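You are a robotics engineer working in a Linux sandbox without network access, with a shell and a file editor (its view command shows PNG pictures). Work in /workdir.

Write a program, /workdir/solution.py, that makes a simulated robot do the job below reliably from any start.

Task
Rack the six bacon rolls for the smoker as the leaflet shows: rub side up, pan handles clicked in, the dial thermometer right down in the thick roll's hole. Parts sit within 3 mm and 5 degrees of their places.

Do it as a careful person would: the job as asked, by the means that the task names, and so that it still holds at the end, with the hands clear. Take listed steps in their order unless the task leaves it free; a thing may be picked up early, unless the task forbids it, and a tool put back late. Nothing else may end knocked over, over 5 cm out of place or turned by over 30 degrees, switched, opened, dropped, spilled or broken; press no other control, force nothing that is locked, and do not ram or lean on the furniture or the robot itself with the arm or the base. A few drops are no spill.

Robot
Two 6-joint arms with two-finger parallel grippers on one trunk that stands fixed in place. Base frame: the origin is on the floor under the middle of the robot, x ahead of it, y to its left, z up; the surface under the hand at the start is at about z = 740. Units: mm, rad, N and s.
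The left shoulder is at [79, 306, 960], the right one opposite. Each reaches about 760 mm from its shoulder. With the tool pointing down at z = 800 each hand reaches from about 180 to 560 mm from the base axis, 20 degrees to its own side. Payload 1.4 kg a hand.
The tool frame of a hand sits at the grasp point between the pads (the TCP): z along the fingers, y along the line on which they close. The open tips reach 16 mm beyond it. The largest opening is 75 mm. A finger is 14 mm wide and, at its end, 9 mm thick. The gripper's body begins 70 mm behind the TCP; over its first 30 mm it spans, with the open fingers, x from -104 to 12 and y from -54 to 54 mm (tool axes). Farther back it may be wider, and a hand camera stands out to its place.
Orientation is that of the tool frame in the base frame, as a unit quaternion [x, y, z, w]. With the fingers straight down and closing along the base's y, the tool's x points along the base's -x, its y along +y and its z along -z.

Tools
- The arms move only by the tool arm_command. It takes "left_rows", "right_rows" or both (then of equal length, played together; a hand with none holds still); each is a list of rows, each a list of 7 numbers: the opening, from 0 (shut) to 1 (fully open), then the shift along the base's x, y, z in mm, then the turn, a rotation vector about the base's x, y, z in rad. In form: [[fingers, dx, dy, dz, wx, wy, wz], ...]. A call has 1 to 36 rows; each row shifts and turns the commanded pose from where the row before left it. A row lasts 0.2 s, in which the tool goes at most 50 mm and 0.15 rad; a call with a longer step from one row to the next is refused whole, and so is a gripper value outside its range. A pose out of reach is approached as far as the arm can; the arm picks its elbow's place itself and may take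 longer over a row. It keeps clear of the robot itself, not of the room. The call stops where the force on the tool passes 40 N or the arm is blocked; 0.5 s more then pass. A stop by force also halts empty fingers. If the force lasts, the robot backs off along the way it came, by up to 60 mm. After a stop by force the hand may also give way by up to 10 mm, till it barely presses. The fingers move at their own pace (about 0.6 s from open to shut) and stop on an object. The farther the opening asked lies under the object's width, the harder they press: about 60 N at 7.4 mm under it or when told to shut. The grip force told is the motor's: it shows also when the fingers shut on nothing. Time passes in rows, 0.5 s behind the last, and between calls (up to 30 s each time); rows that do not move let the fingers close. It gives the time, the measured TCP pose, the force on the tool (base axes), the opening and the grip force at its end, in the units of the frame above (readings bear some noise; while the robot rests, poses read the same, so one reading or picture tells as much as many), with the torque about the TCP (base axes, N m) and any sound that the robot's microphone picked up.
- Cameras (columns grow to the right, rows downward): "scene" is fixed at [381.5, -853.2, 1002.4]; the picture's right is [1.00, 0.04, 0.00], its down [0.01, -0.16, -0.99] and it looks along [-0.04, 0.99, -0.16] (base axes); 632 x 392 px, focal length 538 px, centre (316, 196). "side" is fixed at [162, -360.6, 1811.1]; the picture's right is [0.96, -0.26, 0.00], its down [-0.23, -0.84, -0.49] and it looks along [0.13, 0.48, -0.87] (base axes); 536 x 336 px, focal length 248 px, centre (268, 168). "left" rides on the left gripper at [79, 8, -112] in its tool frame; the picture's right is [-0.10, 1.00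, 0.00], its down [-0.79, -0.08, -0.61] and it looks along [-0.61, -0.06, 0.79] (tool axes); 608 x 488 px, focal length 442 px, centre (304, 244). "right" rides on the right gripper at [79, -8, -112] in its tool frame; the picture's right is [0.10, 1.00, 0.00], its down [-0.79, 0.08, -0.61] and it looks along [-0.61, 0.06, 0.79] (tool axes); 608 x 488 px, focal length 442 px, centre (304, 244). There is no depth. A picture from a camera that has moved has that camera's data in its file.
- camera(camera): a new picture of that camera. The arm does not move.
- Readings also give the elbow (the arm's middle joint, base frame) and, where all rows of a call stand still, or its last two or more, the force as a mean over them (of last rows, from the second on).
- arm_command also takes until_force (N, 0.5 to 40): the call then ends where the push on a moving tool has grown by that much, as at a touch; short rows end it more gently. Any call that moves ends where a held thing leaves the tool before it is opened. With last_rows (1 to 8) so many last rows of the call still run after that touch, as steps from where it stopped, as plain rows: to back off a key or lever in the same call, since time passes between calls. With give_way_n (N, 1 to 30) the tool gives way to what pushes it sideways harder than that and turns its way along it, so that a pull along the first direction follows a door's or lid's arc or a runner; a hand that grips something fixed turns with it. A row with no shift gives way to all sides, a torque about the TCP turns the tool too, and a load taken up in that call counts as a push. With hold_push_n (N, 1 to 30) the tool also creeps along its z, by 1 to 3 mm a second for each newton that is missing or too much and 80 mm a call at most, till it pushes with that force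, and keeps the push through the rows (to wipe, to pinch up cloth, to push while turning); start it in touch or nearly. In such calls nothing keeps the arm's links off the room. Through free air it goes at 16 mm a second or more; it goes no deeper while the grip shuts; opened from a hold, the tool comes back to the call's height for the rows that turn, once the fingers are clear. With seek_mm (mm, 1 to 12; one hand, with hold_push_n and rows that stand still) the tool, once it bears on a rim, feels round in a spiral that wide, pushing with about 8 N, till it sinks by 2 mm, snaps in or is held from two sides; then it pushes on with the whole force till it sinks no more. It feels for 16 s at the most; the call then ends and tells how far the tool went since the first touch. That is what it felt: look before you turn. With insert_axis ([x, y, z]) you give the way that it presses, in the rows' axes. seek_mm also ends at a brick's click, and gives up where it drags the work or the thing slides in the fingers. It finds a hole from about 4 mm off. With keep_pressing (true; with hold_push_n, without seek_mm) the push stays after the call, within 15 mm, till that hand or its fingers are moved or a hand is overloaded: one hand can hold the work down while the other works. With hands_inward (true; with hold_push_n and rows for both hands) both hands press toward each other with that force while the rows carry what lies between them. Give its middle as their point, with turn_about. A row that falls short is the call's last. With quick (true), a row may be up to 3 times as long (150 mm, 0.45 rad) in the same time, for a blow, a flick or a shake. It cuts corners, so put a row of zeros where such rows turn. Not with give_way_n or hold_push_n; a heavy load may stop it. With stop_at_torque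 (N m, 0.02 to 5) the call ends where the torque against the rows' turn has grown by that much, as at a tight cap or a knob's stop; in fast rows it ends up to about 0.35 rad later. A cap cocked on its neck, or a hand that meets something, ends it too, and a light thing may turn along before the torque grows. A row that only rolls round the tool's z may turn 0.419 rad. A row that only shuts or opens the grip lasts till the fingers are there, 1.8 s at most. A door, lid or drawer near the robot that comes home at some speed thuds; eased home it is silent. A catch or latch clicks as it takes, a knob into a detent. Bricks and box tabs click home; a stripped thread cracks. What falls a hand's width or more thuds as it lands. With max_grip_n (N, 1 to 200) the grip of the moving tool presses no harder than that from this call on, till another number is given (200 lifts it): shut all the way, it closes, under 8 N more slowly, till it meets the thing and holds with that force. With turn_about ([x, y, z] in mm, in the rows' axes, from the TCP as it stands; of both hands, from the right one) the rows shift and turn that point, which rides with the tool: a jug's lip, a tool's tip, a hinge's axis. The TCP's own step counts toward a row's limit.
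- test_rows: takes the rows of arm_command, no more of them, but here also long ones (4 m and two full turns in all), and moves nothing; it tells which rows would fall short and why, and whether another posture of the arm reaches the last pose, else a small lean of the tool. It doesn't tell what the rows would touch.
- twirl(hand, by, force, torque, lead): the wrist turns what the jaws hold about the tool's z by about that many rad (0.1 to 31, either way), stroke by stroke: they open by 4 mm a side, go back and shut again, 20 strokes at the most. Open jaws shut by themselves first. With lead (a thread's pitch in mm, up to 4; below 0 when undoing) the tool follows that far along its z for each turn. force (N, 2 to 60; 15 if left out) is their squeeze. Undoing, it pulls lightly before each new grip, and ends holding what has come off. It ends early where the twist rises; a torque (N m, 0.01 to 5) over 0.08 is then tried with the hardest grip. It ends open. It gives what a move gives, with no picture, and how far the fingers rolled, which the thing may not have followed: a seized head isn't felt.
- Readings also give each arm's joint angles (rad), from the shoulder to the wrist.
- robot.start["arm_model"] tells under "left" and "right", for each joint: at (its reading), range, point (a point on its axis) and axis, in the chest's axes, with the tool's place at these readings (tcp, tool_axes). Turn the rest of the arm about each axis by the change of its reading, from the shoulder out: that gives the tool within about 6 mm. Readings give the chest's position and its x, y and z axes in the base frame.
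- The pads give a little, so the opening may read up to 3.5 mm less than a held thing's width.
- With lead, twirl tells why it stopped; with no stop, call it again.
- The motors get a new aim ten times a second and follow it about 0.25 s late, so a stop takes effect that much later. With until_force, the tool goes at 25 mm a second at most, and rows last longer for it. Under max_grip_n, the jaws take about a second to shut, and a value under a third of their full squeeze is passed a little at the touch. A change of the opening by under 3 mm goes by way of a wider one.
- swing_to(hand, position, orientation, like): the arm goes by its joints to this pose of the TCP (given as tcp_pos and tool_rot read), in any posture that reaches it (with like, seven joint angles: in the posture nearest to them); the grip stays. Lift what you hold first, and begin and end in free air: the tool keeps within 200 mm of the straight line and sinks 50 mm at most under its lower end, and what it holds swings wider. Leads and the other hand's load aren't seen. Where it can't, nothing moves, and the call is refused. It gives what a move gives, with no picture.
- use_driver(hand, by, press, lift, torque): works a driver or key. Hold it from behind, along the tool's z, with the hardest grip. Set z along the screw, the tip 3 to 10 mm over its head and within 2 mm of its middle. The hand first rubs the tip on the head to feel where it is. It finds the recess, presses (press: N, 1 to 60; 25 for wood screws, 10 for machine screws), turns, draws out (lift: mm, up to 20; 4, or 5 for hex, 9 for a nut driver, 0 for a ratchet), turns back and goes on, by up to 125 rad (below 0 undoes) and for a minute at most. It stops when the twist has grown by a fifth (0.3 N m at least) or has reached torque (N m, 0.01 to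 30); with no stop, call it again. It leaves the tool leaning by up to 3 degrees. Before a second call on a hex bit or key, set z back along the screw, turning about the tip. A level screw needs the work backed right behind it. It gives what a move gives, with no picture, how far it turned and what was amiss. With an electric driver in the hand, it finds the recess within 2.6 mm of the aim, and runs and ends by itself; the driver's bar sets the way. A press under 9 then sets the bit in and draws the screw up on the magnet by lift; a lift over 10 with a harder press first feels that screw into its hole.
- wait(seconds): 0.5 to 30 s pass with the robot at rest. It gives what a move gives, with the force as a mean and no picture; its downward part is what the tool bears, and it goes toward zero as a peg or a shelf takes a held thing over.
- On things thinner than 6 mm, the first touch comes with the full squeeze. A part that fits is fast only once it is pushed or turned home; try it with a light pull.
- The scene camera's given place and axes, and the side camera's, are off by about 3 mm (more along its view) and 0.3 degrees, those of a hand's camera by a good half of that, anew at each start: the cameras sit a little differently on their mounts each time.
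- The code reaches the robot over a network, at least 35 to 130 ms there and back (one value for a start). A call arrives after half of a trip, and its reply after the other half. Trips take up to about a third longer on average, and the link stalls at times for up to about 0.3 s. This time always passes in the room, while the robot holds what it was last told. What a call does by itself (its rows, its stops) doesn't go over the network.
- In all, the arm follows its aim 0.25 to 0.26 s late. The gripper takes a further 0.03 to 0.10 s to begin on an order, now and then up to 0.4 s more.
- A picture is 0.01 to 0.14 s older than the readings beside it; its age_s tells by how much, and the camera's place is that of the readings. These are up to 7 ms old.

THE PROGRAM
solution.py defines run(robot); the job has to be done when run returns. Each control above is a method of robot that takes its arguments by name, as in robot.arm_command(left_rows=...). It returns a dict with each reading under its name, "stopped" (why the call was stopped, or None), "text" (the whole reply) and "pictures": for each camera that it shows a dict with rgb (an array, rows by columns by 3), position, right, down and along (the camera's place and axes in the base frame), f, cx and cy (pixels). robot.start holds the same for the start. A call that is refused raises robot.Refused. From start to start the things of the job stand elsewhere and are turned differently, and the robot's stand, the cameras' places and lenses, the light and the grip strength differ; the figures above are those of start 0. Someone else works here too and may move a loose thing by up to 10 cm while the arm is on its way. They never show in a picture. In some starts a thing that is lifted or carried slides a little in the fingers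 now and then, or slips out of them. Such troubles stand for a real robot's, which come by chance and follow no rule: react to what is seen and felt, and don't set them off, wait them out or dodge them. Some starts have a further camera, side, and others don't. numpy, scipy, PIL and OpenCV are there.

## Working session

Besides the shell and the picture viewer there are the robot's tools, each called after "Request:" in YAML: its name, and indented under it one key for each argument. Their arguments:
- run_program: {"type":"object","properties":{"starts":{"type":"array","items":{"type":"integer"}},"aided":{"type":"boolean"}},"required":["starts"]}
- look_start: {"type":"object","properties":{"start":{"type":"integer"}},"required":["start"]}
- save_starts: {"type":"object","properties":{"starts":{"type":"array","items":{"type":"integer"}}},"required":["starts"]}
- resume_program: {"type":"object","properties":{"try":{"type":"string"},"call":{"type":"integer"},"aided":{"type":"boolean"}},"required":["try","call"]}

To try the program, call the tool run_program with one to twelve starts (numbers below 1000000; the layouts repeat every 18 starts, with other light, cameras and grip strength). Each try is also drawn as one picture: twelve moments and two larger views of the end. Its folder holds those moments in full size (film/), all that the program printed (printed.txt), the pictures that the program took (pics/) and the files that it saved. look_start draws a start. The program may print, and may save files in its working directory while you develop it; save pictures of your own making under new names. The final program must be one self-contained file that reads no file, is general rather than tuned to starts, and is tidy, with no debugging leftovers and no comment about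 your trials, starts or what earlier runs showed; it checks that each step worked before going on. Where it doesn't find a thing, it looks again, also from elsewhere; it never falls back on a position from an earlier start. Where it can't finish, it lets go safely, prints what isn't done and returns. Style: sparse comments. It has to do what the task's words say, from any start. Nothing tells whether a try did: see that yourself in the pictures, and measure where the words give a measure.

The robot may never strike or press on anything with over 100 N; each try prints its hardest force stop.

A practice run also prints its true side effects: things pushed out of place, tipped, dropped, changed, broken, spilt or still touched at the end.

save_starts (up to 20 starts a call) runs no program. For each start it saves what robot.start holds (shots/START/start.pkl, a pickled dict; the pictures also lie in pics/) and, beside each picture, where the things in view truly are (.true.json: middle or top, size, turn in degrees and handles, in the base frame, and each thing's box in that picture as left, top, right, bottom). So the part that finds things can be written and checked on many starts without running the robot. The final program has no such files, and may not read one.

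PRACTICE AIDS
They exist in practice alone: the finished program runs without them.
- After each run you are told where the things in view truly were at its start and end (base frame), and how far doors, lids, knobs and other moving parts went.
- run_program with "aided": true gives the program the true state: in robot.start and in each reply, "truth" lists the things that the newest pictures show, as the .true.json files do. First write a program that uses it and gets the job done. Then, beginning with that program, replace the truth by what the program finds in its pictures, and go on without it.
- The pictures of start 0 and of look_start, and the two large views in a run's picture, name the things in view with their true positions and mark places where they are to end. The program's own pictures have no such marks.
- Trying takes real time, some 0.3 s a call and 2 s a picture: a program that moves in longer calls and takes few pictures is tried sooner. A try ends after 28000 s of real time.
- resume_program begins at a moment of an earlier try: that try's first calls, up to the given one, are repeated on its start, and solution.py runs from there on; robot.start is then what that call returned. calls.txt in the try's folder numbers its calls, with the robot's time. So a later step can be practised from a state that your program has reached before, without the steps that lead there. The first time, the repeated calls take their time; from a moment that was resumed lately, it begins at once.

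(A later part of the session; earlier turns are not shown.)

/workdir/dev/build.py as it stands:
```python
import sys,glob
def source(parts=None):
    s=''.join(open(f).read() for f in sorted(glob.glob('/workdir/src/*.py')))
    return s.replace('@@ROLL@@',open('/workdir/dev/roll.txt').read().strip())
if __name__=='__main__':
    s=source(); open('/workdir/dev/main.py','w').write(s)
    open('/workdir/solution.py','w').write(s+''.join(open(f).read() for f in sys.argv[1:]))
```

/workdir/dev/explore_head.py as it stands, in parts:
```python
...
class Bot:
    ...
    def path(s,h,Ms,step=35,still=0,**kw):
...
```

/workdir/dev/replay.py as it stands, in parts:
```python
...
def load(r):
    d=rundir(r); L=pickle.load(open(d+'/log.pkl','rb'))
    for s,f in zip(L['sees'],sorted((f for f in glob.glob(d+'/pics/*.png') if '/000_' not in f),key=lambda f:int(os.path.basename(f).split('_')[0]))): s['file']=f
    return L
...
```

```bash
cd /workdir && cat src/g_job.py
```

```text
# ---------------------------------------------------------------- picking and placing

class Worker(Hands):
    def locate(self, thing):
        """Looks at a thing from other sides, and searches for it if it is not there."""
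        before, last = [], thing.pose
        for _ in range(2):
            if thing.lost or self.look_at(thing, before):
                break
        else:
            thing.lost = True
        if thing.lost:
            self.search(last[:3, 3], kin(thing.shape))

    def approach(self, hand, goal, *things):
        """Travels to goal() and makes sure that the things which it rests on are still there."""
        first = goal()
        self.travel(hand, first)
        seen = self.see(hand)
        found = any(seen.get(thing) for thing in things)
        if not found:
            self.locate(things[0])
        far, angle = gap(first, goal())
        if any(t.lost for t in self.world.things) and not self.world.held(hand):
            raise Mishap("something has moved")
        if far > 20 or angle > .2:
            raise Mishap(f"the {things[0].shape.name} has moved")
        if not found:
            self.travel(hand, goal())
            self.see(hand)

    def watch(self, hand, thing, strict=False):
        """Takes a picture in which the thing must not be missing, or if strict, must be seen."""
        seen = self.see(hand)
        if not seen.get(thing, not strict):
            thing.lost = True
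            thing.misses += thing not in seen
            raise Mishap(f"the {thing.shape.name} is gone")
        return seen

    def way_in(self, thing, hand, tool, width):
        """The opening, and the direction in the tool frame, that leave the fingers most room."""
        world, openings = self.world, open_for(width, np.array([14, 11, 8]))
        clear = world.clearance(apply(tool, [hand_points(hand, o) for o in openings]), thing)
        opening = openings[np.minimum(clear, 3).round().argmax()]
        ways = ry(np.radians([0, 12, -12, 24, -24]))[:, :3, 2]
        tools = tool @ pose(p=np.linspace(-10 * ways, -RUN_UP * ways, 7))
        clear = world.clearance(apply(tools.reshape(-1, 4, 4), hand_points(hand, opening)))
        room = np.minimum(clear, 8).reshape(7, -1).sum(0) - 4 * abs(ways[:, 0])
        q = world.joints_for(hand, tools[-1])
        fair = (joint_room(q) > min(joint_room(q[0]), .1) - .02) & allowed(hand, q)
        return opening, ways[np.where(fair, room, -np.inf).argmax()]

    def pick(self, thing, hand, grasp, width):
        world, shape = self.world, thing.shape
        opening, way = self.way_in(thing, hand, thing.pose @ grasp, width)
        self.fingers[hand] = opening / FULL_OPENING
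        self.last_goal = hand, thing.pose @ grasp
        self.approach(hand, lambda: thing.pose @ grasp @ pose(p=-RUN_UP * way), thing)
        for distance in (25, 0):
            self.settle(hand, thing.pose @ grasp @ pose(p=-distance * way), 2)
            self.watch(hand, thing, strict=thing.misses < 2)
        self.settle(hand, thing.pose @ grasp, 1.2)
        self.set_fingers(hand, 0, max_grip_n=shape.squeeze)
        if abs(self.width(hand) + 1.5 - width) > 3 + width / 6:
            self.set_fingers(hand, opening)
            thing.lost = True
            raise Mishap(f"missed the {shape.name}")
        up = thing.pose[:3, 2] if shape.plugs and thing.pose[2, 2] > .9 else np.array(UP)
        world.hand_over(thing, hand)
        thing.width = self.width(hand)
        if self.move(hand, pose(p=lift(shape) * up) @ world.tool(hand), pace=6):
            raise Mishap(f"the {shape.name} is caught")
        A = adjoint(inv(world.in_tool(thing)))
        world.loosen(thing, A @ CLOSING @ A.T)
        self.see(hand)

    def nudge(self, roll, hand, tool, way):
        """Pushes a roll along with shut fingers."""
        world, grasp = self.world, inv(roll.pose) @ tool
        self.fingers[hand], self.last_goal = 0, (hand, tool)
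        self.approach(hand, lambda: roll.pose @ grasp @ shift(z=-RUN_UP), roll)
        self.settle(hand, roll.pose @ grasp, 2.5)
        roll.pose = pose(p=way) @ roll.pose
        world.loosen(roll, world.slack(roll, 3))
        self.move(hand, pose(p=SHORT_OF * unit(way)) @ roll.pose @ grasp, pace=4, until_force=12)
        self.move(hand, pose(p=-8 * unit(way)) @ world.tool(hand) @ shift(z=-RUN_UP), pace=8)
        self.set_fingers(hand, FULL_OPENING)
        self.locate(roll)

    def tool_over(self, thing, place, height):
        return place.pose(height) @ inv(self.world.in_tool(thing))

    def off(self, thing, place):
        """How far the thing's feet are beside their place, and how far above it."""
        miss = apply(inv(place.anchor.pose) @ self.world.where(thing), place.feet(thing.shape))
        miss -= apply(place.offset, place.feet(thing.shape))
        return norm(miss[:, :2]).max(), miss[:, 2].mean()

    def line_up(self, thing, place, height, tolerance):
        for _ in range(3):
            feet = apply(self.world.in_tool(thing), place.feet(thing.shape))
            self.settle(thing.holder, self.tool_over(thing, place, height), .8 * tolerance, feet)
            seen = self.watch(thing.holder, place.anchor)
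            aside, above = self.off(thing, place)
            if seen.get(thing) and aside < tolerance and abs(above - height) < 2.5:
                return

    def lower(self, thing, place, height):
        """Goes down without correcting for what stops it. Gives the height that it got to."""
        self.move(thing.holder, self.tool_over(thing, place, height), pace=3, touching=True)
        return self.off(thing, place)[1]

    def lay(self, thing, place):
        """Brings a thing to just over its place, so that it drags nothing; True if it is there."""
        high, low = (RACK.depth + 4, 2) if thing.shape is RACK else (10, 3)
        self.line_up(thing, place, high, 2.5)
        self.line_up(thing, place, low, 1.2 if place.final else 2.5)
        return self.off(thing, place)[1] < low + 4

    def plug(self, thing, place):
        """Pushes a thing's pins right down into their holes; True if that worked."""
        depth = thing.shape.depth + place.deeper
        for _ in range(3):
            self.line_up(thing, place, depth + 4, 1)
            self.sounds.clear()
            if self.lower(thing, place, depth - 8) < depth - 3.5:
                for push in (-5, -9, -13):
                    down = push + 2.5 < self.lower(thing, place, push) < 1.5
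                    if self.clicked() if thing.shape is HANDLE else down:
                        return True
            self.move(thing.holder, self.tool_over(thing, place, depth + 8), pace=4)
            self.world.loosen(thing, self.world.slack(thing, 1))
            self.see(thing.holder)
        return False

    def clicked(self):
        return self.sounds[-1:] == ["snap"]

    def put(self, thing, place, *landmarks):
        world, shape, hand = self.world, thing.shape, thing.holder
        world.loosen(thing, world.slack(thing, .15))
        self.last_goal = hand, self.tool_over(thing, place, 0)
        self.approach(hand, lambda: self.tool_over(thing, place, shape.depth + place.deeper + 30),
                      place.anchor, *landmarks)
        if not (self.plug if shape.plugs and place.offset[2, 2] > .9 else self.lay)(thing, place):
            raise Mishap(f"the {shape.name} does not go down")
        self.let_go(hand)
        if place.final and not shape.plugs:
            world.rests(thing, place.anchor, place.offset[2, 3])

    def let_go(self, hand):
        thing, tool = self.world.held(hand), self.world.tool(hand)
        self.world.hand_over(thing, None)
        self.set_fingers(hand, max(self.width(hand) + (6.5 if thing.shape is SLIM else 9), 36))
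        self.move(hand, tool @ shift(z=-60), pace=8)
        self.world.loosen(thing, self.world.slack(thing, .7))
        thing.lost = thing.shape in ROLLS and thing.pose[2, 2] < .95
        if not self.see(hand).get(thing):
            self.locate(thing)

    def back_off(self):
        if self.last_goal:
            self.world.sore[self.last_goal[0]].append(self.last_goal[1])
        self.last_goal = None
        for hand in SIDE.keys() - self.parked:
            tool = self.world.tool(hand)
            if tool[2, 3] < TABLE + 150:
                with suppress(Mishap):
                    away = shift(z=40) @ tool if self.world.held(hand) else tool @ shift(z=-50)
                    self.move(hand, away, pace=8)


# ---------------------------------------------------------------- the job

@dataclass(eq=False)
class Slot:
    name: str
    shape: Shape
    offset: np.ndarray          # in the pan, or for the thermometer in the thick roll
    on: "Slot" = None
    limit: float = .73          # share of the allowed miss that is put up with at first


LAST_LIMIT = .86                # and once the later steps have begun
ROW = 60.4
FAR_RACK = Slot("far rack", RACK, shift(ROW, 0, PAN_FLOOR), limit=.63)
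NEAR_RACK = Slot("near rack", RACK, shift(-ROW, 0, PAN_FLOOR), limit=.63)
THICK_ROLL = Slot("thick roll", THICK, shift(-ROW, 0, 41), NEAR_RACK)
STEPS = [[FAR_RACK, NEAR_RACK],
         [Slot("far right roll", SLIM, shift(ROW, -78, 36), FAR_RACK),
          Slot("far middle roll", SLIM, shift(ROW, 0, 36), FAR_RACK),
          Slot("far left roll", SLIM, shift(ROW, 78, 36), FAR_RACK),
          Slot("near right roll", SLIM, shift(-ROW, -78, 36), NEAR_RACK),
          Slot("near left roll", SLIM, shift(-ROW, 78, 36), NEAR_RACK)],
         [THICK_ROLL],
         [Slot("thermometer", THERMOMETER, shift(z=HOLE_TOP + 81 - THERMOMETER.depth), THICK_ROLL)],
         [Slot("left handle", HANDLE, shift(0, 139, 8 + GRIP)),
          Slot("right handle", HANDLE, shift(0, -139, 8 + GRIP))]]
SLOTS = sum(STEPS, [])


class Job(Worker):
    def __init__(self, robot):
        super().__init__(robot)
        self.done, self.tries = {}, Counter()

    @property
    def pan(self):
        return self.world.all(PAN)[0]

    def survey(self):
        world = self.world
        for hand in SIDE:
            self.park(hand)
        self.search(np.array([420, 0]), [PAN])
        self.face_pan()
        # The table begins before the pan, and the leaflet leans back behind it.
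        world.edge = self.pan.pose[0, 3] - 215
        world.fences.append((np.array([[100, 0, 150, 100, 380, 150, 0]], float),
                             shift(*self.pan.pose[:2, 3], TABLE) @ shift(200) @ ry(.45)))
        for hand, wanted in (("left", (ROLLS, [THERMOMETER], [MEAT_BOARD])),
                             ("right", ([RACK], [HANDLE], [RACK_BOARD]))):
            self.calibrate(hand)
            self.search(self.pan.pose[:2, 3] + (0, 330 * SIDE[hand]), *wanted)

    def calibrate(self, hand):
        """Learns an arm's errors from how the pan looks."""
        before, matched = [], 0
        while matched < 2 and len(before) < 8:
            matched += bool(self.look_at(self.pan, before, [PAN], hands=[hand]))
        self.face_pan()

    def face_pan(self):
        if self.pan.pose[0, 0] < 0:
            self.world.reframe(self.pan, rz(np.pi))

    def find_lost(self):
        """Searches for what has been moved. What was in the pan has gone along with it."""
        world, pan = self.world, self.pan
        if pan.lost or any(t.lost for t in self.done.values()):
            old = pan.pose
            self.locate(pan)
            self.face_pan()
            if gap(old, pan.pose)[0] > 8:
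                for thing in self.done.values():
                    if thing.lost or self.miss(thing, self.slot_of(thing)) > 2:
                        world.reset(thing, pan.pose @ inv(old) @ thing.pose, world.slack(thing, 3))
        for thing in world.things:
            if thing.lost:
                self.locate(thing)
        self.face_pan()

    def slot_of(self, thing):
        return next(slot for slot in self.done if self.done[slot] is thing)

    def targets(self, slot, final=True, share=.5):
        if slot.shape is THERMOMETER:
            roll, = self.world.all(THICK)
            return [Place(roll, slot.offset @ M, final) for M in rz(degrees(0, 345, 15))]
        offset = slot.offset
        if slot.on in self.done:
            # A roll goes this share of the way from its place in the pan to that on the rack.
            rack = inv(self.pan.pose) @ self.done[slot.on].pose
            cradle = rack @ (0, offset[1, 3] * np.sign(rack[1, 1]), 0, 1)
            offset = shift(*np.clip(cradle - offset[:, 3], -4, 4)[:2] * share) @ offset
        return [Place(self.pan, offset @ M, final) for M in HEADINGS[:1 + slot.shape.two_way]]

    def in_the_way(self, slot):
        """The loose things that reach into a slot, the farthest from it first."""
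        M = self.targets(slot)[0].pose()
        points = apply(M, slot.shape.hull)
        things = [t for t in self.movable() if t not in self.done.values()
                  and box_distance(apply(inv(t.pose), points), t.shape.boxes).min() < 0]
        return sorted(things, key=lambda t: -gap(t.pose, M)[0])

    def fits(self, thing, slot):
        return thing.shape is slot.shape and all(t is thing for t in self.in_the_way(slot))

    def movable(self):
        return [t for t in self.world.things
                if t.shape.grasps is not None and not (t.holder or t.lost)]

    def rider(self, thing):
        """The topmost thing that lies on this one, if there is any."""
        reach = (*abs(thing.shape.hull).max(0)[:2] + 5, 140)
        above = [t for t in self.movable() if t.pose[2, 3] > thing.pose[2, 3] + 15
                 and all(abs((inv(thing.pose) @ t.pose)[:3, 3]) < reach)]
        return not thing.shape.plugs and max(above, key=lambda t: t.pose[2, 3], default=None)

    def spare_places(self, thing, slot):
        """Where a thing can be set down, to be taken anew or by the other hand."""
        world, shape = self.world, thing.shape
        places = [place for other in SLOTS if shape.two_way and other is not slot
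                  and other not in self.done and self.fits(thing, other)
                  for place in self.targets(other, final=False)]
        for board in world.all(RACK_BOARD if shape.two_way else MEAT_BOARD):
            if shape is HANDLE:
                other, = (t.pose[:3, 3] for t in world.all(HANDLE) if t is not thing)
                places += [Place(board, M)
                           for M in chain(pose(p=HANDLE_BLOCKS + (0, 0, GRIP - 22)), QUARTERS[1::2])
                           if norm(other - (board.pose @ M)[:3, 3]) > 60]
            elif shape is THERMOMETER:
                spins = rz(degrees(0, 330, 30))
                places += [Place(board, shift(*BLOCK[:2], 99) @ M, deeper=30) for M in spins]
                places += free_places(world, thing, board, ry(np.pi / 2) @ spins, cost=STEP_COST)
            else:
                places += free_places(world, thing, board)
        return places

    def righting_places(self, thing):
        """Places at which a roll is more upright; from a small tilt it rolls back by itself."""
        stances = np.vstack([rx(degrees(-75, 75, 15)), ry(np.radians([90, -90]))])
        places = [place for board in self.world.all(MEAT_BOARD)
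                  for place in free_places(self.world, thing, board, stances, drop=6)]
        for place in places:
            place.cost = 60 * max(np.arccos(place.offset[2, 2]) - .45, 0)
        return places

    def plan(self, thing, slot, choose):
        """The next move towards a slot, or with None to anywhere out of the way."""
        world = self.world
        if thing.shape in ROLLS and world.where(thing)[2, 2] < .7:
            return self.relay(thing, self.righting_places(thing), (), choose)
        if slot is None or not self.fits(thing, slot):
            return self.relay(thing, self.spare_places(thing, slot), (), choose)
        choice = choose(Plan(world, thing, self.targets(slot)))
        if choice[0] > 2 * STEP_COST:
            return self.relay(thing, self.targets(slot), self.spare_places(thing, slot), choose)
        return choice

    def relay(self, thing, goals, stops, choose):
        """Plans with ever smaller margins till there is a good way."""
        choices = []
        for leeway in range(3):
            cost, *how = choose(Plan(self.world, thing, goals, stops, leeway))
            choices.append((cost + LEEWAY_COST * leeway, *how))
            best = min(choices, key=lambda choice: choice[0])
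            if best[0] < LEEWAY_COST * (leeway + 1):
                break
        return best

    def miss(self, thing, slot):
        """How far a thing is off a slot, as a share of what is allowed."""
        if slot.shape.plugs:
            aside, above = min(self.off(thing, place) for place in self.targets(slot))
            return max(aside / 7, abs(above) / 3.5)
        misses = []
        for share in (0, 1):
            places = np.array([place.pose() for place in self.targets(slot, share=share)])
            far, angle = gap(places, self.world.where(thing))
            misses.append(np.maximum(far / 3, angle / np.radians(5)).min())
        return max(misses)

    def in_place(self, thing, slot, limit):
        """Whether a thing sits well enough; in doubt, it is looked at from other sides."""
        limit, before = min(limit + .05 * self.tries[slot], 1.15), []
        while self.miss(thing, slot) > limit and len(before) < 2:
            if self.look_at(thing, before) is None:
                break
        return self.miss(thing, slot) < limit

    def take_one(self, things, slot):
        """Picks up the thing that is the easiest to bring to the slot."""
        def effort(thing):
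            return (min(Plan(self.world, thing, self.targets(slot)).pick()[0], LEEWAY_COST)
                    + gap(thing.pose, self.pan.pose)[0] / 40)

        if len(things) > 1:
            things.sort(key=effort)
        least, best = np.inf, None
        for thing in things:
            cost, *how = self.plan(thing, slot, Plan.pick)
            if cost < least:
                least, best = cost, (thing, *how)
            if least < 2.5 * STEP_COST:
                break
        if least > 1.5 * STEP_COST and things[0].shape in ROLLS:
            ways = [way for t in (best[:1] if best else things) for way in nudges(self.world, t)]
            gain, *how = max(ways, key=lambda way: way[0], default=[0])
            if gain > STEP_COST:
                return self.nudge(*how)
        if not best:
            self.tries[slot] += 3
            self.locate(things[0])
            raise Mishap(f"found no way to take the {things[0].shape.name}")
        self.done = {s: t for s, t in self.done.items() if t is not best[0]}
        return self.pick(*best)

    def set_down(self, thing, slot):
        cost, place = self.plan(thing, slot, Plan.put)
        if cost == np.inf:
            cost, place = self.plan(thing, None, Plan.put)
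        if cost == np.inf:
            raise Stuck(f"found no place for the {thing.shape.name}")
        landmarks = [t for t in self.world.things
                     if t is not thing and not t.lost and place.anchor.shape is not THICK
                     and (t in self.done.values()) == (place.anchor is self.pan)]
        self.put(thing, place, *landmarks)
        if place.final:
            sits = self.in_place(thing, slot, slot.limit)
            if slot.on:
                self.check(slot.on, LAST_LIMIT)
            if not sits or thing.shape is HANDLE and not self.clicked():
                raise Mishap("it does not sit right")
            self.done[slot] = thing

    def check(self, slot, limit):
        if not self.in_place(self.done[slot], slot, limit):
            print(f"{slot.name}: it is out of place")
            del self.done[slot]

    def work_on(self, slot):
        world = self.world
        self.find_lost()
        if self.tries[slot] % 5 == 4:
            for hand in SIDE:
                self.calibrate(hand)
            self.find_lost()
        if not any(t.holder for t in world.things):
            loose = [t for t in world.all(slot.shape) if t not in self.done.values()]
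            in_pan = [t for t in loose if abs((inv(self.pan.pose) @ t.pose)[:2, 3]).max() < 160]
            things = self.in_the_way(slot)[:1] or in_pan or loose
            self.take_one([t for t in things if not self.rider(t)] or [self.rider(things[0])], slot)
        if held := next((t for t in world.things if t.holder), None):
            self.set_down(held, slot)

    def inspect(self, step):
        """Looks over the work so far from both sides, and reopens the slots that are not right."""
        before = []
        for thing in self.done.values():
            self.world.loosen(thing, self.world.slack(thing, .4))
        for hand in SIDE:
            self.look_at(self.pan, before, hands=[hand])
        self.find_lost()
        for slot in list(self.done):
            self.check(slot, slot.limit if slot in step else LAST_LIMIT)

    def finish(self):
        for step in STEPS:
            slots, checked = SLOTS[:SLOTS.index(step[-1]) + 1], False
            while (slot := next((s for s in slots if s not in self.done), None)) or not checked:
                if self.tries[slot] >= 14:
                    raise Stuck("too many tries")
                try:
                    if slot:
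                        self.work_on(slot)
                    else:
                        self.inspect(step)
                    checked = not slot
                except Mishap as mishap:
                    print(f"{slot.name if slot else 'check'}: {mishap}")
                    self.back_off()
                self.tries[slot] += 1

    def leave(self):
        """Sets down whatever is held, and takes the hands away."""
        for hand in SIDE:
            with suppress(Mishap, Stuck):
                if self.world.held(hand):
                    self.set_down(self.world.held(hand), None)
            with suppress(Mishap, Stuck):
                if self.world.held(hand):
                    self.command(hand, np.tile((0, 0, -8, 0, 0, 0), (36, 1)), until_force=12)
                    self.let_go(hand)
        self.back_off()
        for hand in SIDE:
            with suppress(Mishap):
                self.park(hand)


def run(robot):
    job = Job(robot)
    try:
        job.survey()
        job.finish()
    except (Stuck, Mishap) as why:
        print(f"Stopped: {why}. Not done:", ", ".join(s.name for s in SLOTS if s not in job.done))
    job.leave()
```

```bash
cd /workdir && cat src/f_hands.py; cat dev/replay.py; for s in 414 415 416 417; do echo == $s; tail -22 runs/044_start$s/notes.txt | cut -c1-170; done
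```

```text
# ---------------------------------------------------------------- moving and looking

class Mishap(Exception):
    """A step went wrong and is to be tried anew."""


PARKED = {hand: shift(260, 430 * s, 1000) @ rz(.6 * s) @ DOWN for hand, s in SIDE.items()}


def camera_pose(data):
    u, _, v = np.linalg.svd(np.c_[data["right"], data["down"], data["along"]])
    return pose(u @ v, data["position"])


class Hands:
    def __init__(self, robot):
        self.robot, self.world = robot, World()
        self.fingers = {hand: 1.0 for hand in SIDE}
        self.parked, self.sounds, self.last_goal = set(), [], None
        self.take(robot.start)
        # Where each tool would read if its joints did not stick.
        self.aim = {hand: self.reading(hand) for hand in SIDE}
        self.ordered = {hand: np.zeros(3) for hand in SIDE}     # the sum of all rows' shifts
        self.mount = {hand: inv(self.reading(hand)) @ camera_pose(robot.start["pictures"][hand])
                      for hand in SIDE}

    def take(self, reply):
        self.reply = reply
        self.sounds += re.findall("snap|pop", str(reply.get("heard")))
        for hand in SIDE:
            self.world.moved(hand, backward(hand, self.reading(hand)))

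    def reading(self, hand):
        return pose(Rotation.from_quat(self.reply[hand + "_tool_rot"]).as_matrix(),
                    self.reply[hand + "_tcp_pos"])

    def width(self, hand):
        return self.reply[hand + "_gripper_width"]

    def command(self, hand, steps, **options):
        """Plays rows of shifts and turns. Gives why they stopped, if they did."""
        self.parked.discard(hand)
        for first in range(0, len(steps), 36):
            rows = [[self.fingers[hand], *map(float, step)] for step in steps[first:first + 36]]
            try:
                self.take(self.robot.arm_command(**{hand + "_rows": rows}, **options))
            except self.robot.Refused as refusal:
                self.aim[hand] = self.reading(hand)
                raise Mishap(str(refusal)) from None
            self.ordered[hand] += np.sum(rows, 0)[1:4]
            stopped, thing = self.reply["stopped"], self.world.held(hand)
            if stopped:
                self.aim[hand] = self.reading(hand)
            if thing and ("left the tool" in str(stopped) or self.width(hand) < thing.width / 2):
                self.world.hand_over(thing, None)
                self.aim[hand], thing.lost = self.reading(hand), True
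                raise Mishap(f"the {thing.shape.name} slipped out")
            if stopped:
                return stopped
        return None

    def follow(self, hand, path, pace, touching=False, **options):
        """Goes through poses as the arm reads them, gently at both ends."""
        path = np.concatenate([self.aim[hand][None], path])
        far, angle = gap(path[:-1], path[1:])
        length = np.r_[0, np.cumsum(np.maximum(far / pace, angle / min(.11, pace / 250)) + 1e-6)]
        count = int(length[-1] + 1 + (length[-1] > 2))
        weights = np.minimum(1, np.minimum(np.arange(count), np.arange(count)[::-1]) / 2 + .5)
        marks = np.r_[0, np.cumsum(weights)] / weights.sum() * length[-1]
        i = np.searchsorted(length, marks).clip(1, len(path) - 1)
        part = (marks - length[i - 1]) / (length[i] - length[i - 1])
        poses = path[i - 1] @ twist(untwist(inv(path[i - 1]) @ path[i]) * part[:, None])
        turns = poses[1:, :3, :3] @ poses[:-1, :3, :3].swapaxes(1, 2)
        steps = np.c_[np.diff(poses[:, :3, 3], axis=0), Rotation.from_matrix(turns).as_rotvec()]
        self.aim[hand] = path[-1]
        stopped = self.command(hand, np.vstack([steps, np.zeros(6)]), **options)
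        if not touching:
            short = untwist(inv(self.reading(hand)) @ self.aim[hand])
            self.aim[hand] = self.reading(hand) @ twist(short * min(.5, 1 / (norm(short) + .01)))
        return stopped

    def move(self, hand, tool, pace=12, **options):
        """Goes straight to a true pose of the tool."""
        q = self.world.joints_for(hand, tool)
        if joint_room(q) < -.06:
            raise Mishap("out of reach")
        return self.follow(hand, forward(hand, q)[None], pace, **options)

    def settle(self, hand, tool, tolerance, points=np.zeros((1, 3))):
        """Repeats a move till these points of the tool are there, but pushes on no hindrance."""
        lags = []
        while True:
            now = self.world.tool(hand)
            miss = norm((apply(now, points) - apply(tool, points)) * (1, 1, min(tolerance / 2, 1)))
            if miss.max() < tolerance and gap(now, tool)[1] < .02 or len(lags) == 7:
                break
            if lags and norm(lags[-1] - lags[0]) > 5:
                self.command(hand, [(*np.clip(lags[0] - lags[-1], -9, 9), 0, 0, 0)])
                break
            stopped = self.move(hand, tool, 8, until_force=18)
            if stopped or norm(np.array(self.reply[hand + "_ft_force"])) > 16:
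                raise Mishap("the hand met something")
            lags.append(self.ordered[hand] - self.reading(hand)[:3, 3])
        if miss.max() > tolerance + 3:
            raise Mishap("the hand does not get there")

    def set_fingers(self, hand, opening, **options):
        self.fingers[hand] = float(np.clip(opening / FULL_OPENING, 0, 1))
        self.command(hand, np.zeros((1, 6)), **options)

    def body(self, hand):
        """Points on the gripper and on what it holds, in the tool frame."""
        points, thing = hand_points(hand, self.width(hand)), self.world.held(hand)
        if thing:
            points = np.vstack([points, apply(self.world.in_tool(thing), thing.shape.hull)])
        return points

    def travel(self, hand, tool):
        """Goes over everything in the way to a true pose, with the other arm out of the way."""
        world = self.world
        for other in SIDE.keys() - self.parked - {hand}:
            self.park(other)
        self.swing(hand, world.joints_for(hand, tool))

    def swing(self, hand, end):
        world, body, best = self.world, self.body(hand), None
        for rise in (0, 30, 60, 100, 150, 200):
            q = joint_path(world.joints[hand], end, rise)
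            tools = world.tool(hand, q)
            clear = world.clearance(apply(tools, body))
            gone = norm(tools[:, None, :3, 3] - tools[[0, -1], :3, 3])
            spare = (clear - np.minimum((clear[[0, -1]] - 1 + gone / 6).min(1), 24)).min()
            if best is None or spare > best[0]:
                best = spare, q
            if spare >= 0:
                break
        if self.follow(hand, forward(hand, best[1][1:]), 26 if world.held(hand) else 38):
            raise Mishap("the arm met something")

    def park(self, hand):
        self.swing(hand, backward(hand, PARKED[hand]))
        self.parked.add(hand)

    def see(self, hand, *wanted, thorough=False):
        """Takes a picture, follows up the known things, and searches it for the wanted shapes."""
        data = self.robot.camera(camera=hand)["pictures"][hand]
        self.world.moved(hand, backward(hand, camera_pose(data) @ inv(self.mount[hand])))
        picture = Picture(data, hand, self.width(hand))
        seen = self.world.track(picture) if self.world.sure_of(hand) else {}
        for shapes in wanted:
            self.world.discover(picture, shapes, seen, thorough)
        return seen

    def look(self, hands, target, points, weights, distances, before, thing=None):
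        """Goes where a camera sees the most of the weighted points, from a new side if it can."""
        world, best = self.world, None
        skip = [t for t in world.things if t.holder or t is thing]
        frames, halves = world.blockers(np.eye(4), skip)
        for hand in hands:
            lens = Lens(self.robot.start["pictures"][hand], hand, self.width(hand))
            tools = vantages(hand, target, distances)
            q = world.joints_for(hand, tools)
            ok = (joint_room(q) > .05) & allowed(hand, q)
            if ok.any():
                body = apply(tools[ok], self.body(hand))
                ok[ok] = (world.clearance(body) > 29) & (body[..., 2].min(1) > TABLE + 125)
            if not ok.any():
                continue
            tools, q, cameras = tools[ok], q[ok], tools[ok] @ CAMERA[hand]
            X, rays = apply(inv(cameras), points), unit(cameras[:, None, :3, 3] - points)
            shown = (lens.shows(X, 12 if thing else 30) * ramp(-X[..., 2], -750, -400)
                     * ramp(rays[..., 2], .35, .8))
            for row, sight, camera in zip(shown, X, cameras):
                row[row > 0] *= ~hidden(sight[row > 0], frames @ camera, halves)
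            score = shown @ weights / weights.sum() * (1 - .04 * norm(q - world.joints[hand]))
            score *= (300 / norm(X).mean(1)) ** .3
            for old in before:
                far, angle = gap(old, tools)
                score *= 1 - .8 * np.exp(-(far / 150) ** 2 - (angle / .7) ** 2)
            k = score.argmax()
            if best is None or score[k] > best[0]:
                best = score[k], hand, tools[k], shown[k]
        if best is None:
            return None, np.zeros(len(points))
        _, hand, tool, shown = best
        self.travel(hand, tool)
        before.append(tool)
        return hand, shown

    def look_at(self, thing, before, *wanted, hands=None):
        M = self.world.where(thing)
        points = apply(M, thing.shape.hull)
        size = np.ptp(thing.shape.hull, axis=0).max()
        for hand in hands or sorted(SIDE, key=lambda h: (h in self.parked, -SIDE[h] * M[1, 3])):
            if self.look([hand], points.mean(0), points, np.ones(len(points)),
                         np.array([160, 210, 260]) + .6 * size, before, thing)[0]:
                return self.see(hand, *wanted, thorough=True).get(thing)
        return None

    def search(self, near, *wanted):
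        """Looks over the table from a spot outward till all things of these shapes are known."""
        def missing():
            return [s for shapes in wanted for s in shapes
                    if sum(not t.lost for t in self.world.all(s)) < s.count]

        def around(spot, radius):
            return 1 / (1 + (norm(cells[:, :2] - spot[:2]) / radius) ** 4)

        world, before = self.world, []
        cells = grid(np.arange(world.edge + 45, 730, 30), np.arange(-660, 680, 30), [TABLE + 25])
        unseen, thorough = np.ones(len(cells)), False
        for _ in range(40):
            if thing := next((t for t in world.things if t.doubts), None):
                thing.doubts += 1
                self.look_at(thing, before, kin(thing.shape))
                if thing.lost or thing.doubts > 3 or not thing.doubts and world.floats(thing):
                    thing.lost, thing.doubts = True, 0
                continue
            if not (lacking := missing()):
                return
            homes = [M[:3, 3] for shape in lacking if shape.plugs for M in world.hints(shape)]
            weights = unseen * (.02 + around(near, 170) + sum(4 * around(p, 70) for p in homes))
            crowd = np.exp(-(norm(cells[:, None] - cells) / 110) ** 2) @ weights
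            target = cells[crowd.argmax()]
            hands = [h for h in SIDE if SIDE[h] * target[1] > -150 and world.sure_of(h)]
            hand, shown = self.look(hands or list(SIDE), target, cells, weights, (330, 420), before)
            unseen *= 1 - np.maximum(.85 * shown ** .5, .5 * (norm(cells - target) < 100))
            count = sum(not t.lost for t in world.things)
            if hand:
                self.see(hand, *[s for s in wanted if set(s) & set(lacking)], thorough=thorough)
            if not thorough and count >= sum(not t.lost for t in world.things):
                unseen[:], thorough = 1, True
        world.things = [t for t in world.things if not (t.lost and t.shape in BOARDS)]
        if needed := [s.name for s in missing() if s not in BOARDS]:
            raise Stuck("not found: " + ", ".join(needed))
import sys,pickle,glob,os,time; sys.path.insert(0,'/workdir/dev')
import build; open(f'/workdir/tmp/_m{os.getpid()}','w').write(build.source()); os.replace(f'/workdir/tmp/_m{os.getpid()}','/workdir/dev/main.py')
import main; from main import *
from util import mont,draw,vecd
np.set_printoptions(precision=2,suppress=True,linewidth=200)
SH={s.name:s for s in (PAN,RACK_BOARD,MEAT_BOARD,RACK,HANDLE,THERMOMETER,SLIM,THICK)}
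NAMES = {'pan': 'blue drip pan', 'rack': 'wire cradle rack', 'slim roll': 'slim bacon roll', 'thick roll': 'thick bacon roll', 'thermometer': 'dial meat thermometer', 'handle': 'red pan handle', 'rack board': 'rack board', 'meat board': 'white meat board'}
MID = {'pan': 15, 'rack': 13.5, 'thermometer': -40.5, 'handle': -31, 'rack board': 18, 'meat board': 40}
def rundir(r): return glob.glob(f'/workdir/runs/{r}*')[0]
def load(r):
    d=rundir(r); L=pickle.load(open(d+'/log.pkl','rb'))
    for s,f in zip(L['sees'],sorted((f for f in glob.glob(d+'/pics/*.png') if '/000_' not in f),key=lambda f:int(os.path.basename(f).split('_')[0]))): s['file']=f
    return L
def restore(s):
    if 'extra' not in s:
        n=len(s['things']); i=np.r_[np.arange(54),(54+12*np.arange(n)[:,None]+np.arange(6)).ravel()]; P=np.eye(54+12*n); P[np.ix_(i,i)]=s['P']; s=dict(s,P=P,extra=[(np.zeros(6),0,0)]*n)
    w=World(); w.error={h:e.copy() for h,e in s['error'].items()}; w.P=s['P'].astype(float); w.joints=dict(s['joints']); w.fences=list(s['fences'])
    w.things=[Thing(SH[n],M.copy(),*(54+12*i+np.arange(12).reshape(2,6)),*s['extra'][i][:2],holder=h,lost=l) for i,(n,M,h,l) in enumerate(s['things'])]; return w
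def data(s): return dict(s['data'],rgb=np.ascontiguousarray(cv2.imread(s['file'])[...,::-1]))
def pic(s): return Picture(data(s),s['hand'],s['width'])
def readq(s):
    d=s['data']; u,_,v=np.linalg.svd(np.c_[d['right'],d['down'],d['along']]); return backward(s['hand'],pose(u@v,d['position'])@inv(s.get('mount',CAMERA[s['hand']])))
NOB=(np.zeros((0,4,4)),np.zeros((0,3)))
def paint(im,p,shape,M,blockers=NOB,col=(0,255,0),sc=1):
    v=View(p,shape,M,blockers,6)
    if v.empty: return
    X=apply(M,v.edges[:,:3]); uv=p.project(X); al=unit(p.project(apply(M,v.edges[:,:3]+v.edges[:,3:6]*.1))-uv); n=al[:,::-1]*(1,-1); w=v.edges[:,15]*p.f/X[:,2]
    for k in range(len(uv)):
        for s in ((-1,1) if w[k]>0 else (0,)): draw(im,np.array([uv[k]+s*w[k]*n[k]+u*al[k]*1.5 for u in (-1,1)]),col,sc)
def overlay(s,w=None,sc=1):
    w=w or restore(s['post']); p=pic(s); im=cv2.imread(s['file']); im=cv2.resize(im,None,fx=sc,fy=sc,interpolation=cv2.INTER_CUBIC)
    for t in w.things:
        M=w.in_camera(t,s['hand'])[0]
        if not t.lost and p.shows(apply(M,t.shape.hull)).any(): paint(im,p,t.shape,M,w.blockers(w.camera(s['hand']),[t]),(0,255,255) if t.holder else (0,255,0),sc)
    return im
def byn(L,n): return next(s for s in L['sees'] if s['n']==n)
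if __name__=='__main__':
    ims=[];lab=[];sc=float(os.environ.get('SC',.8)); raw=os.environ.get('RAW')
    for a in sys.argv[1:]:
        r,ns=a.split(':'); L=load(r)
        for n in ns.split(','): s=byn(L,int(n)); ims.append(cv2.imread(s['file'])[:410] if raw else overlay(s)[:410]); lab.append(r+':'+n)
    mont(ims,min(len(ims),int(os.environ.get('C',3))),sc=sc,labels=lab)
== 414
 #348 l 12.0s pan 0.92/0.8**, slim0 0.82/0.9, slim1 0.85/0.4, slim2 0.85/1.0, slim3 0.92/0.7, thick 0.88/1.0, meatB 0.99/0.7, slim4 0.90/0.9, rack0 0.90/0.4, rack1 0.97/0
 #351 r 7.3s rackB 0.91/0.4, handle1 0.93/0.9
 #354 l 7.7s meatB 1.00/0.2
 #356 l 11.4s pan 0.88/0.5**, slim0 0.81/0.7, slim1 0.79/0.3, slim2 0.82/0.9, thick 0.86/0.5, meatB 0.98/0.8, rackB 0.99/0.3, handle1 0.89/0.3
 #359 r 8.6s pan 0.91/0.2, slim0 0.78/0.9**, slim1 0.76/1.0**, slim2 0.63/0.3, thick 0.69/1.0**, meatB 0.98/0.5, slim4 0.80/1.0*, rack0 0.97/0.1, rack1 0.97/0.1
 #361 r 8.2s pan 0.87/0.2, slim0 0.82/0.4, slim1 0.85/0.7, slim3 0.84/1.0, thick 0.85/0.3, slim4 0.78/0.3, handle0 0.92/0.4, rackB 0.97/0.5, handle1 0.91/0.9
 #363 r 11.5s handle0 0.85/0.6
 #366 l 7.1s pan 0.88/0.6**, slim0 0.86/1.0, slim1 0.83/0.8, slim2 0.80/1.0, slim3 0.87/0.7, thick 0.81/1.0, meatB 0.99/0.2, slim4 0.85/1.0, rack0 0.91/0.1, rack1 0.98/0.
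 #369 r 10.9s handle0 0.73/0.4
 #372 l 8.2s meatB 1.00/0.1
 #375 r 10.5s pan 0.89/0.2, slim0 0.82/0.6, slim1 0.85/0.8, meatB 0.97/0.3, slim4 0.81/1.0*, rack0 0.96/0.1, rackB 0.98/0.3, handle1 0.87/0.9
 #378 l 15.5s pan 0.78/0.2, slim0 0.81/0.7, slim1 0.78/0.4, slim2 0.87/0.3, meatB 0.99/0.7
 #381 r 8.5s pan 0.91/0.8**, slim1 0.93/0.8, slim2 0.87/1.0, slim3 0.89/1.0, thick 0.92/1.0, slim4 0.91/0.9, rack0 0.90/0.4, rack1 0.95/0.3, rackB 0.96/0.2
 #383 r 8.8s handle0 0.84/0.3
 #386 l 7.8s pan 0.89/0.2, slim1 0.81/0.5, slim2 0.88/0.8, meatB 0.99/0.5
 #388 l 14.4s pan 0.87/0.7**, slim0 0.72/1.0**, slim1 0.76/1.0**, slim3 0.69/1.0**, thick 0.67/0.9**, slim4 0.71/0.5*, rack0 0.93/0.5, rack1 0.91/0.2
 #391 r 11.5s pan 0.75/0.3, slim0 0.82/0.5, slim1 0.82/0.6, slim3 0.81/0.3, slim4 0.82/0.7, rack0 0.96/0.1, handle0 0.89/0.9, rackB 0.95/0.5, handle1 0.90/0.4
 #394 l 12.6s pan 0.91/0.2, slim0 0.79/0.6**, slim1 0.85/0.5, meatB 0.96/0.5, slim4 0.78/0.5, rack0 0.99/0.1
 #396 l 12.2s pan 0.89/0.8**, slim0 0.83/0.6, slim1 0.80/0.5, slim2 0.87/1.0, slim3 0.85/0.9, thick 0.84/1.0, meatB 0.97/0.4, rack0 0.95/0.4, rack1 0.92/0.3, rackB 0.91/0
 #398 l 8.6s pan 0.94/0.4, slim0 0.90/0.6, slim1 0.90/1.0, slim3 0.85/0.8, slim4 0.87/1.0, rack0 0.96/0.3, rackB 0.94/0.3, handle1 0.95/0.8
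 #400 l 10.9s 
BACK_OFF 
== 415
 #574 l 11.5s pan 0.94/0.6**, slim0 0.89/0.8, slim1 0.87/0.6, slim2 0.85/0.5, slim3 0.90/1.0, slim4 0.86/0.5, thick 0.85/0.5, meatB 0.95/0.3, rack0 0.94/0.4, rack1 0.96/0
 #577 r 12.9s handle0 0.78/0.2
 #580 l 8.6s 
 #582 l 14.9s pan 0.89/0.2, slim0 0.82/0.6**, slim1 0.77/0.4, slim3 0.80/0.9**, meatB 0.92/0.5
 #585 r 5.5s pan 0.84/0.3, slim0 0.80/0.8, slim1 0.85/0.6*, slim2 0.83/1.0, slim3 0.80/0.4, thick 0.83/0.4, handle0 0.85/0.4, rackB 0.97/0.4, handle1 0.87/0.5
 #587 r 13.2s pan 0.97/0.1, slim0 0.76/0.5, slim1 0.80/0.7, slim3 0.74/0.3, meatB 0.95/0.3, handle1 0.86/0.4
 #589 r 10.3s pan 0.90/0.7**, slim1 0.89/0.8, slim2 0.89/1.0 (-1.4,-0.1,0.4;-0,2), slim3 0.82/0.9, slim4 0.82/1.0, thick 0.89/1.0, meatB 0.98/0.4 (-1.9,0.8,0.3;0,0), rack
 #591 r 9.0s handle0 0.80/0.4, rackB 0.87/0.3, handle1 0.87/0.3
 #593 r 11.3s pan 0.87/0.2, slim0 0.77/1.0**, slim1 0.79/1.0**, slim2 0.69/1.0**, slim3 0.77/1.0**, slim4 0.67/0.5, thick 0.73/1.0**, meatB 0.94/0.5, rack0 0.90/0.2, rack
 #596 l 8.2s meatB 1.00/0.2
 #598 l 1.4s pan 0.95/0.1, slim0 0.76/0.4, slim3 0.85/0.5, meatB 0.97/0.5
 #601 r 3.4s pan 1.00/0.0, handle0 0.89/0.2, rackB 0.97/0.4, handle1 0.90/0.7
 #604 l 5.8s 
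 #607 l 11.5s pan 0.86/0.7**, slim0 0.79/0.8**, slim1 0.79/1.0**, slim2 0.78/0.9**, slim3 0.82/1.0, slim4 0.77/1.0**, thick 0.81/1.0**, rack0 0.96/0.3, rack1 0.96/0.1 (-0
 #610 r 10.2s 
 #612 r 4.2s handle0 0.89/0.6
 #615 l 12.5s pan 0.88/0.3, slim4 0.81/0.6**, thick 0.81/0.3, meatB 0.96/0.3
 #618 r 9.5s 
 #621 l 10.8s 
 #623 l 12.8s pan 0.87/0.4, slim0 0.80/1.0*, slim1 0.79/1.0**, slim2 0.68/0.5, thick 0.73/1.0**, rack0 0.93/0.2, rack1 0.90/0.2 (-0.5,0.2,1.4;-0,0)
 #625 l 11.0s pan 0.92/0.2, slim3 0.86/0.5, meatB 0.93/0.6
BACK_OFF 
== 416
 #331 r 5.7s handle0 0.84/0.7 (-0.2,-1.1,-2.6;1,1), rackB 0.84/0.6** (-1.6,-0.3,-0.7;1,0), handle1 0.90/0.9 (-1.4,-0.3,-1.0;0,0)
 #334 l 14.6s pan 0.89/0.6**, slim0 0.82/1.0, slim1 0.81/1.0, slim2 0.75/1.0**, slim3 0.69/0.2, thick 0.74/0.8**, slim4 0.82/1.0, rack0 0.87/0.4, rack1 0.89/0.3, rackB 0.
 #337 r 5.3s pan 0.94/0.1, slim2 0.79/0.3, slim3 0.76/0.3, thick 0.82/0.4, rack1 0.91/0.2, handle0 0.93/0.4 (0.2,-0.5,-1.6;1,1), rackB 0.98/0.4
 #340 l 4.1s 
 #343 r 8.8s handle0 0.84/0.3 (-0.0,-0.3,-1.7;1,1), rackB 0.99/0.2
 #345 r 3.8s handle0 0.89/0.6 (-0.5,-0.0,-1.5;1,1), rackB 0.75/0.4, handle1 0.81/0.3
 #348 l 7.9s 
 #351 r 7.9s pan 0.94/0.2, slim0 0.73/0.5, slim1 0.80/1.0*, slim2 0.74/0.9**, slim3 0.71/1.0**, thick 0.78/0.9**, slim4 0.81/0.6, meatB 0.98/0.4 (-1.3,-0.3,0.5;0,0), rack
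 #354 l 15.2s pan 0.97/0.2, slim0 0.89/0.6, slim1 0.88/0.4, meatB 0.99/0.8, rack0 0.96/0.2
 #357 r 2.9s rackB 0.89/0.5, handle1 0.89/0.4
 #360 l 3.3s pan 0.92/0.6**, slim0 0.89/1.0, slim1 0.89/0.9, slim2 0.86/0.4, slim3 0.85/1.0, thick 0.85/0.8, slim4 0.87/0.8, meatB 0.98/0.5, rack0 0.96/0.4, rack1 0.97/0.
 #362 l 0.1s ther 0.86/1.0, meatB 0.95/0.4
 #364 l 0.9s pan 0.90/0.3, slim0 0.79/1.0**, slim1 0.81/0.6*, slim4 0.80/0.5*, ther 0.85/1.0, meatB 0.97/0.5, handle0 0.93/0.7 (-0.7,-0.2,-1.4;1,1), rackB 0.88/0.6**, han
 #366 l 0.3s pan 0.86/0.1, ther 0.77/0.8**, meatB 0.98/0.4
 #369 r 11.3s pan 0.84/0.5, slim0 0.71/0.5, slim1 0.70/0.7**, slim4 0.71/1.0**, meatB 0.99/0.3, rack0 0.93/0.1, rack1 0.92/0.1
 #371 r 9.8s handle0 0.78/0.5 (-0.6,-0.2,-1.6;1,1)
 #373 r 3.9s pan 0.88/0.7**, slim0 0.84/0.6, slim1 0.89/0.6, slim2 0.82/1.0, slim3 0.85/0.9, thick 0.87/1.0, slim4 0.88/1.0, meatB 0.96/0.7 (-1.8,0.4,0.4;0,0), rack0 0.96
 #376 l 8.5s 
 #379 r 6.8s handle1 0.92/0.2
 #382 l 12.8s pan 0.92/0.4, slim0 0.78/0.7**, slim1 0.74/0.2, slim2 0.77/0.8**, slim3 0.83/0.3, thick 0.84/0.7, meatB 0.96/0.6, rack0 0.97/0.2, rack1 0.99/0.1
 #385 r 6.2s handle0 0.82/0.7* (-0.1,0.6,-1.8;1,1), rackB 0.91/0.5, handle1 0.84/0.8
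BACK_OFF 
== 417
 #277 r 9.0s pan 0.96/0.4, slim0 0.80/1.0**, slim1 0.82/1.0, slim2 0.73/0.7**, thick 0.79/1.0**, meatB 0.95/0.6, slim3 0.80/1.0**, slim4 0.74/0.9**, rack0 0.97/0.3, rack1
 #280 l 5.3s meatB 0.97/0.3
 #282 l 8.4s pan 0.94/0.4, slim1 0.84/1.0, slim2 0.66/0.4, thick 0.80/1.0, slim3 0.87/0.4, slim4 0.78/1.0**, rack0 0.94/0.2, rack1 0.95/0.3
 #284 l 7.7s slim0 0.75/1.0**, slim1 0.76/0.7**, meatB 0.94/0.6, slim3 0.77/0.9**, rack0 0.97/0.2, rackB 0.86/0.5, handle1 0.82/0.5
 #286 l 2.0s ther 0.74/0.7** (369.3,-547.5,37.8;0,0)
 #288 l 11.7s pan 0.85/0.6**, slim0 0.87/1.0, slim1 0.87/0.7, slim2 0.87/0.6, thick 0.89/1.0, meatB 0.97/0.5, slim3 0.88/0.9, slim4 0.85/1.0, rack0 0.95/0.4, rack1 0.93/0
 #291 r 7.9s slim1 0.86/0.3, handle0 0.88/0.5 (0.7,-0.6,-1.8;-0,0), rackB 0.90/0.6, handle1 0.92/0.9
 #294 l 5.1s 
 #297 r 7.2s pan 0.95/0.1, rack1 0.91/0.1, handle0 0.89/0.3 (0.8,-0.5,-1.5;-0,0), rackB 0.99/0.4, handle1 0.89/0.3
 #299 r 9.5s pan 0.93/0.3, slim0 0.82/0.8, slim1 0.89/0.6, slim2 0.80/0.9*, thick 0.84/1.0, meatB 0.99/0.2, slim3 0.81/1.0, slim4 0.85/0.5, rack0 0.97/0.2, rack1 0.93/0.2
 #301 r 9.9s 
 #303 r 9.9s 
 #306 l 0.3s 
 #308 l 15.8s pan 0.93/0.4, slim0 0.81/1.0, slim2 0.71/0.5**, meatB 0.94/0.5, rack0 0.97/0.1
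 #311 r 12.8s pan 0.88/0.6**, slim0 0.79/0.7**, slim1 0.79/1.0**, slim2 0.69/0.5, thick 0.70/1.0**, slim3 0.80/0.8*, slim4 0.65/0.8**, rack0 0.96/0.4, rack1 0.93/0.2
 #313 r 9.9s pan 0.99/0.1, handle1 0.88/0.6
 #316 l 5.7s pan 0.91/0.2, meatB 1.00/0.2
 #318 l 4.1s pan 0.95/0.2, slim2 0.89/0.8, thick 0.90/0.9, slim3 0.90/0.6, slim4 0.87/0.7, rack0 0.97/0.1, rack1 0.94/0.3
 #320 l 0.5s 
 #323 r 8.7s 
 #325 r 8.4s ther 0.71/0.6** (366.0,-231.2,58.2;0,53)
BACK_OFF 
```

```bash
cd /workdir && for s in 414 415 416 417; do echo == $s; n=$(grep -n DROP runs/044_start$s/notes.txt | tail -1 | cut -d: -f1); tail -n +$n runs/044_start$s/notes.txt | awk '{ if ($1 ~ /^#/) { s=$1" "$2; for(i=1;i<=NF;i++) if ($i=="ther") s=s" ther "$(i+1)" "$(i+2); print s } else print }' | tr '\n' ';' | cut -c1-900; echo; done; cat > tmp/t80.py <<'E'
import sys; sys.path.insert(0,'dev')
from replay import *
out=[]
for run,n0 in (('044_start414',0),('044_start415',0),('044_start416',0),('044_start417',0)):
    L=load(run); last=L['sees'][-1]; 
    ks=[i for i,s in enumerate(L['sees']) if ['thermometer'] in [list(x) for x in s['wanted']]]
    ss=L['sees'][-42:]
    tr=[u for s in ss for u in (s['truth'] or []) if 'therm' in u['name']]
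    print(run, tr[-1] if tr else None)
E
python tmp/t80.py
```

```text
== 414
DROP [498.6 252.8 777.4] [-1.  -0.1  0. ];BACK_OFF ;WORK_ON thermometer;LOCATE ther;#307 l;#309 l ther 0.77/1.0** (-20.0,23.1,37.9;0,-12);#311 l;#314 l;#316 l;#318 l;#320 l;#322 l;#325 r;#328 l;#330 l;#332 l;#334 l ther 0.90/1.0** (-1.0,0.6,2.3;0,1);#336 l ther 0.96/1.0, rack0;#338 l ther 0.92/1.0, slim4;#340 l ther 0.96/1.0, rack0;#342 l;#344 l;#346 l;#348 l;#351 r;#354 l;#356 l;#359 r;#361 r;#363 r;#366 l;#369 r;#372 l;#375 r;#378 l;#381 r;#383 r;#386 l;#388 l;#391 r;#394 l;#396 l;#398 l;#400 l;BACK_OFF ;

== 415
DROP [468.2 255.2 778.6] [-0.9  0.4  0. ];BACK_OFF ;WORK_ON thermometer;LOCATE ther;#528 l;#530 l;#532 l;#534 l;#536 l;#538 l;#541 r;#544 l;#546 l;#548 l;#550 l;#552 l;#554 l;#557 r;#559 r;#562 l;#565 r;#568 l;#571 r;#574 l;#577 r;#580 l;#582 l;#585 r;#587 r;#589 r;#591 r;#593 r;#596 l;#598 l;#601 r;#604 l;#607 l;#610 r;#612 r;#615 l;#618 r;#621 l;#623 l;#625 l;BACK_OFF ;

== 416
DROP [420.8 288.5 777.3] [-1.  -0.3  0. ];BACK_OFF ;WORK_ON thermometer;LOCATE ther;#287 l;#289 l;#291 l;#293 l;#295 l;#298 r;#301 l;#303 l;#305 l ther 0.83/0.9** (9.8,-3.5,-14.5;0,-6);#307 l ther 0.86/1.0, meatB;#309 l;#311 l ther 0.87/1.0 (-0.4,0.2,-1.7;0,-0),;#313 l;#315 l;#318 l;#320 l;#322 l;#325 r;#328 l;#331 r;#334 l;#337 r;#340 l;#343 r;#345 r;#348 l;#351 r;#354 l;#357 r;#360 l ther 0.85/0.7** (7.0,3.6,-7.8;0,3);#362 l ther 0.86/1.0, meatB;#364 l ther 0.85/1.0, meatB;#366 l ther 0.77/0.8**, meatB;#369 r;#371 r;#373 r;#376 l;#379 r;#382 l;#385 r;BACK_OFF ;

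== 417
DROP [369.  304.3 777.4] [-0.2  1.   0. ];BACK_OFF ;WORK_ON thermometer;LOCATE ther;#252 l;#254 l;#256 l;#258 l;#260 l;#262 l;#265 r;#268 l;#270 l;#272 l;#274 l;#277 r;#280 l;#282 l;#284 l;#286 l ther 0.74/0.7** (369.3,-547.5,37.8;0,0);#288 l;#291 r;#294 l;#297 r;#299 r;#301 r;#303 r;#306 l;#308 l;#311 r;#313 r;#316 l;#318 l;#320 l;#323 r;#325 r ther 0.71/0.6** (366.0,-231.2,58.2;0,53);BACK_OFF ;

044_start414 {'name': 'dial meat thermometer', 'centre': [519.0, 240.0, 765.0], 'size': [47.0, 47.0, 81.0], 'yaw': -122.0, 'tilt': 94, 'foot_top_z': [736.0, 795.0]}
044_start415 {'name': 'dial meat thermometer', 'centre': [497.0, 245.0, 775.0], 'size': [47.0, 47.0, 81.0], 'yaw': 66.0, 'tilt': 94, 'foot_top_z': [741.0, 810.0]}
044_start416 {'name': 'dial meat thermometer', 'centre': [462.0, 303.0, 775.0], 'size': [47.0, 47.0, 81.0], 'yaw': 114.0, 'tilt': 94, 'foot_top_z': [741.0, 810.0]}
044_start417 {'name': 'dial meat thermometer', 'centre': [376.0, 259.0, 763.0], 'size': [47.0, 47.0, 81.0], 'yaw': 11.0, 'tilt': 72, 'foot_top_z': [725.0, 801.0]}
```

```bash
cd /workdir && SC=.75 C=3 python dev/replay.py 044_start414:307,334,340 044_start415:528,530,532 044_start416:287,307,362 044_start417:252,254,256 && echo ok
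```

```text
ok
```

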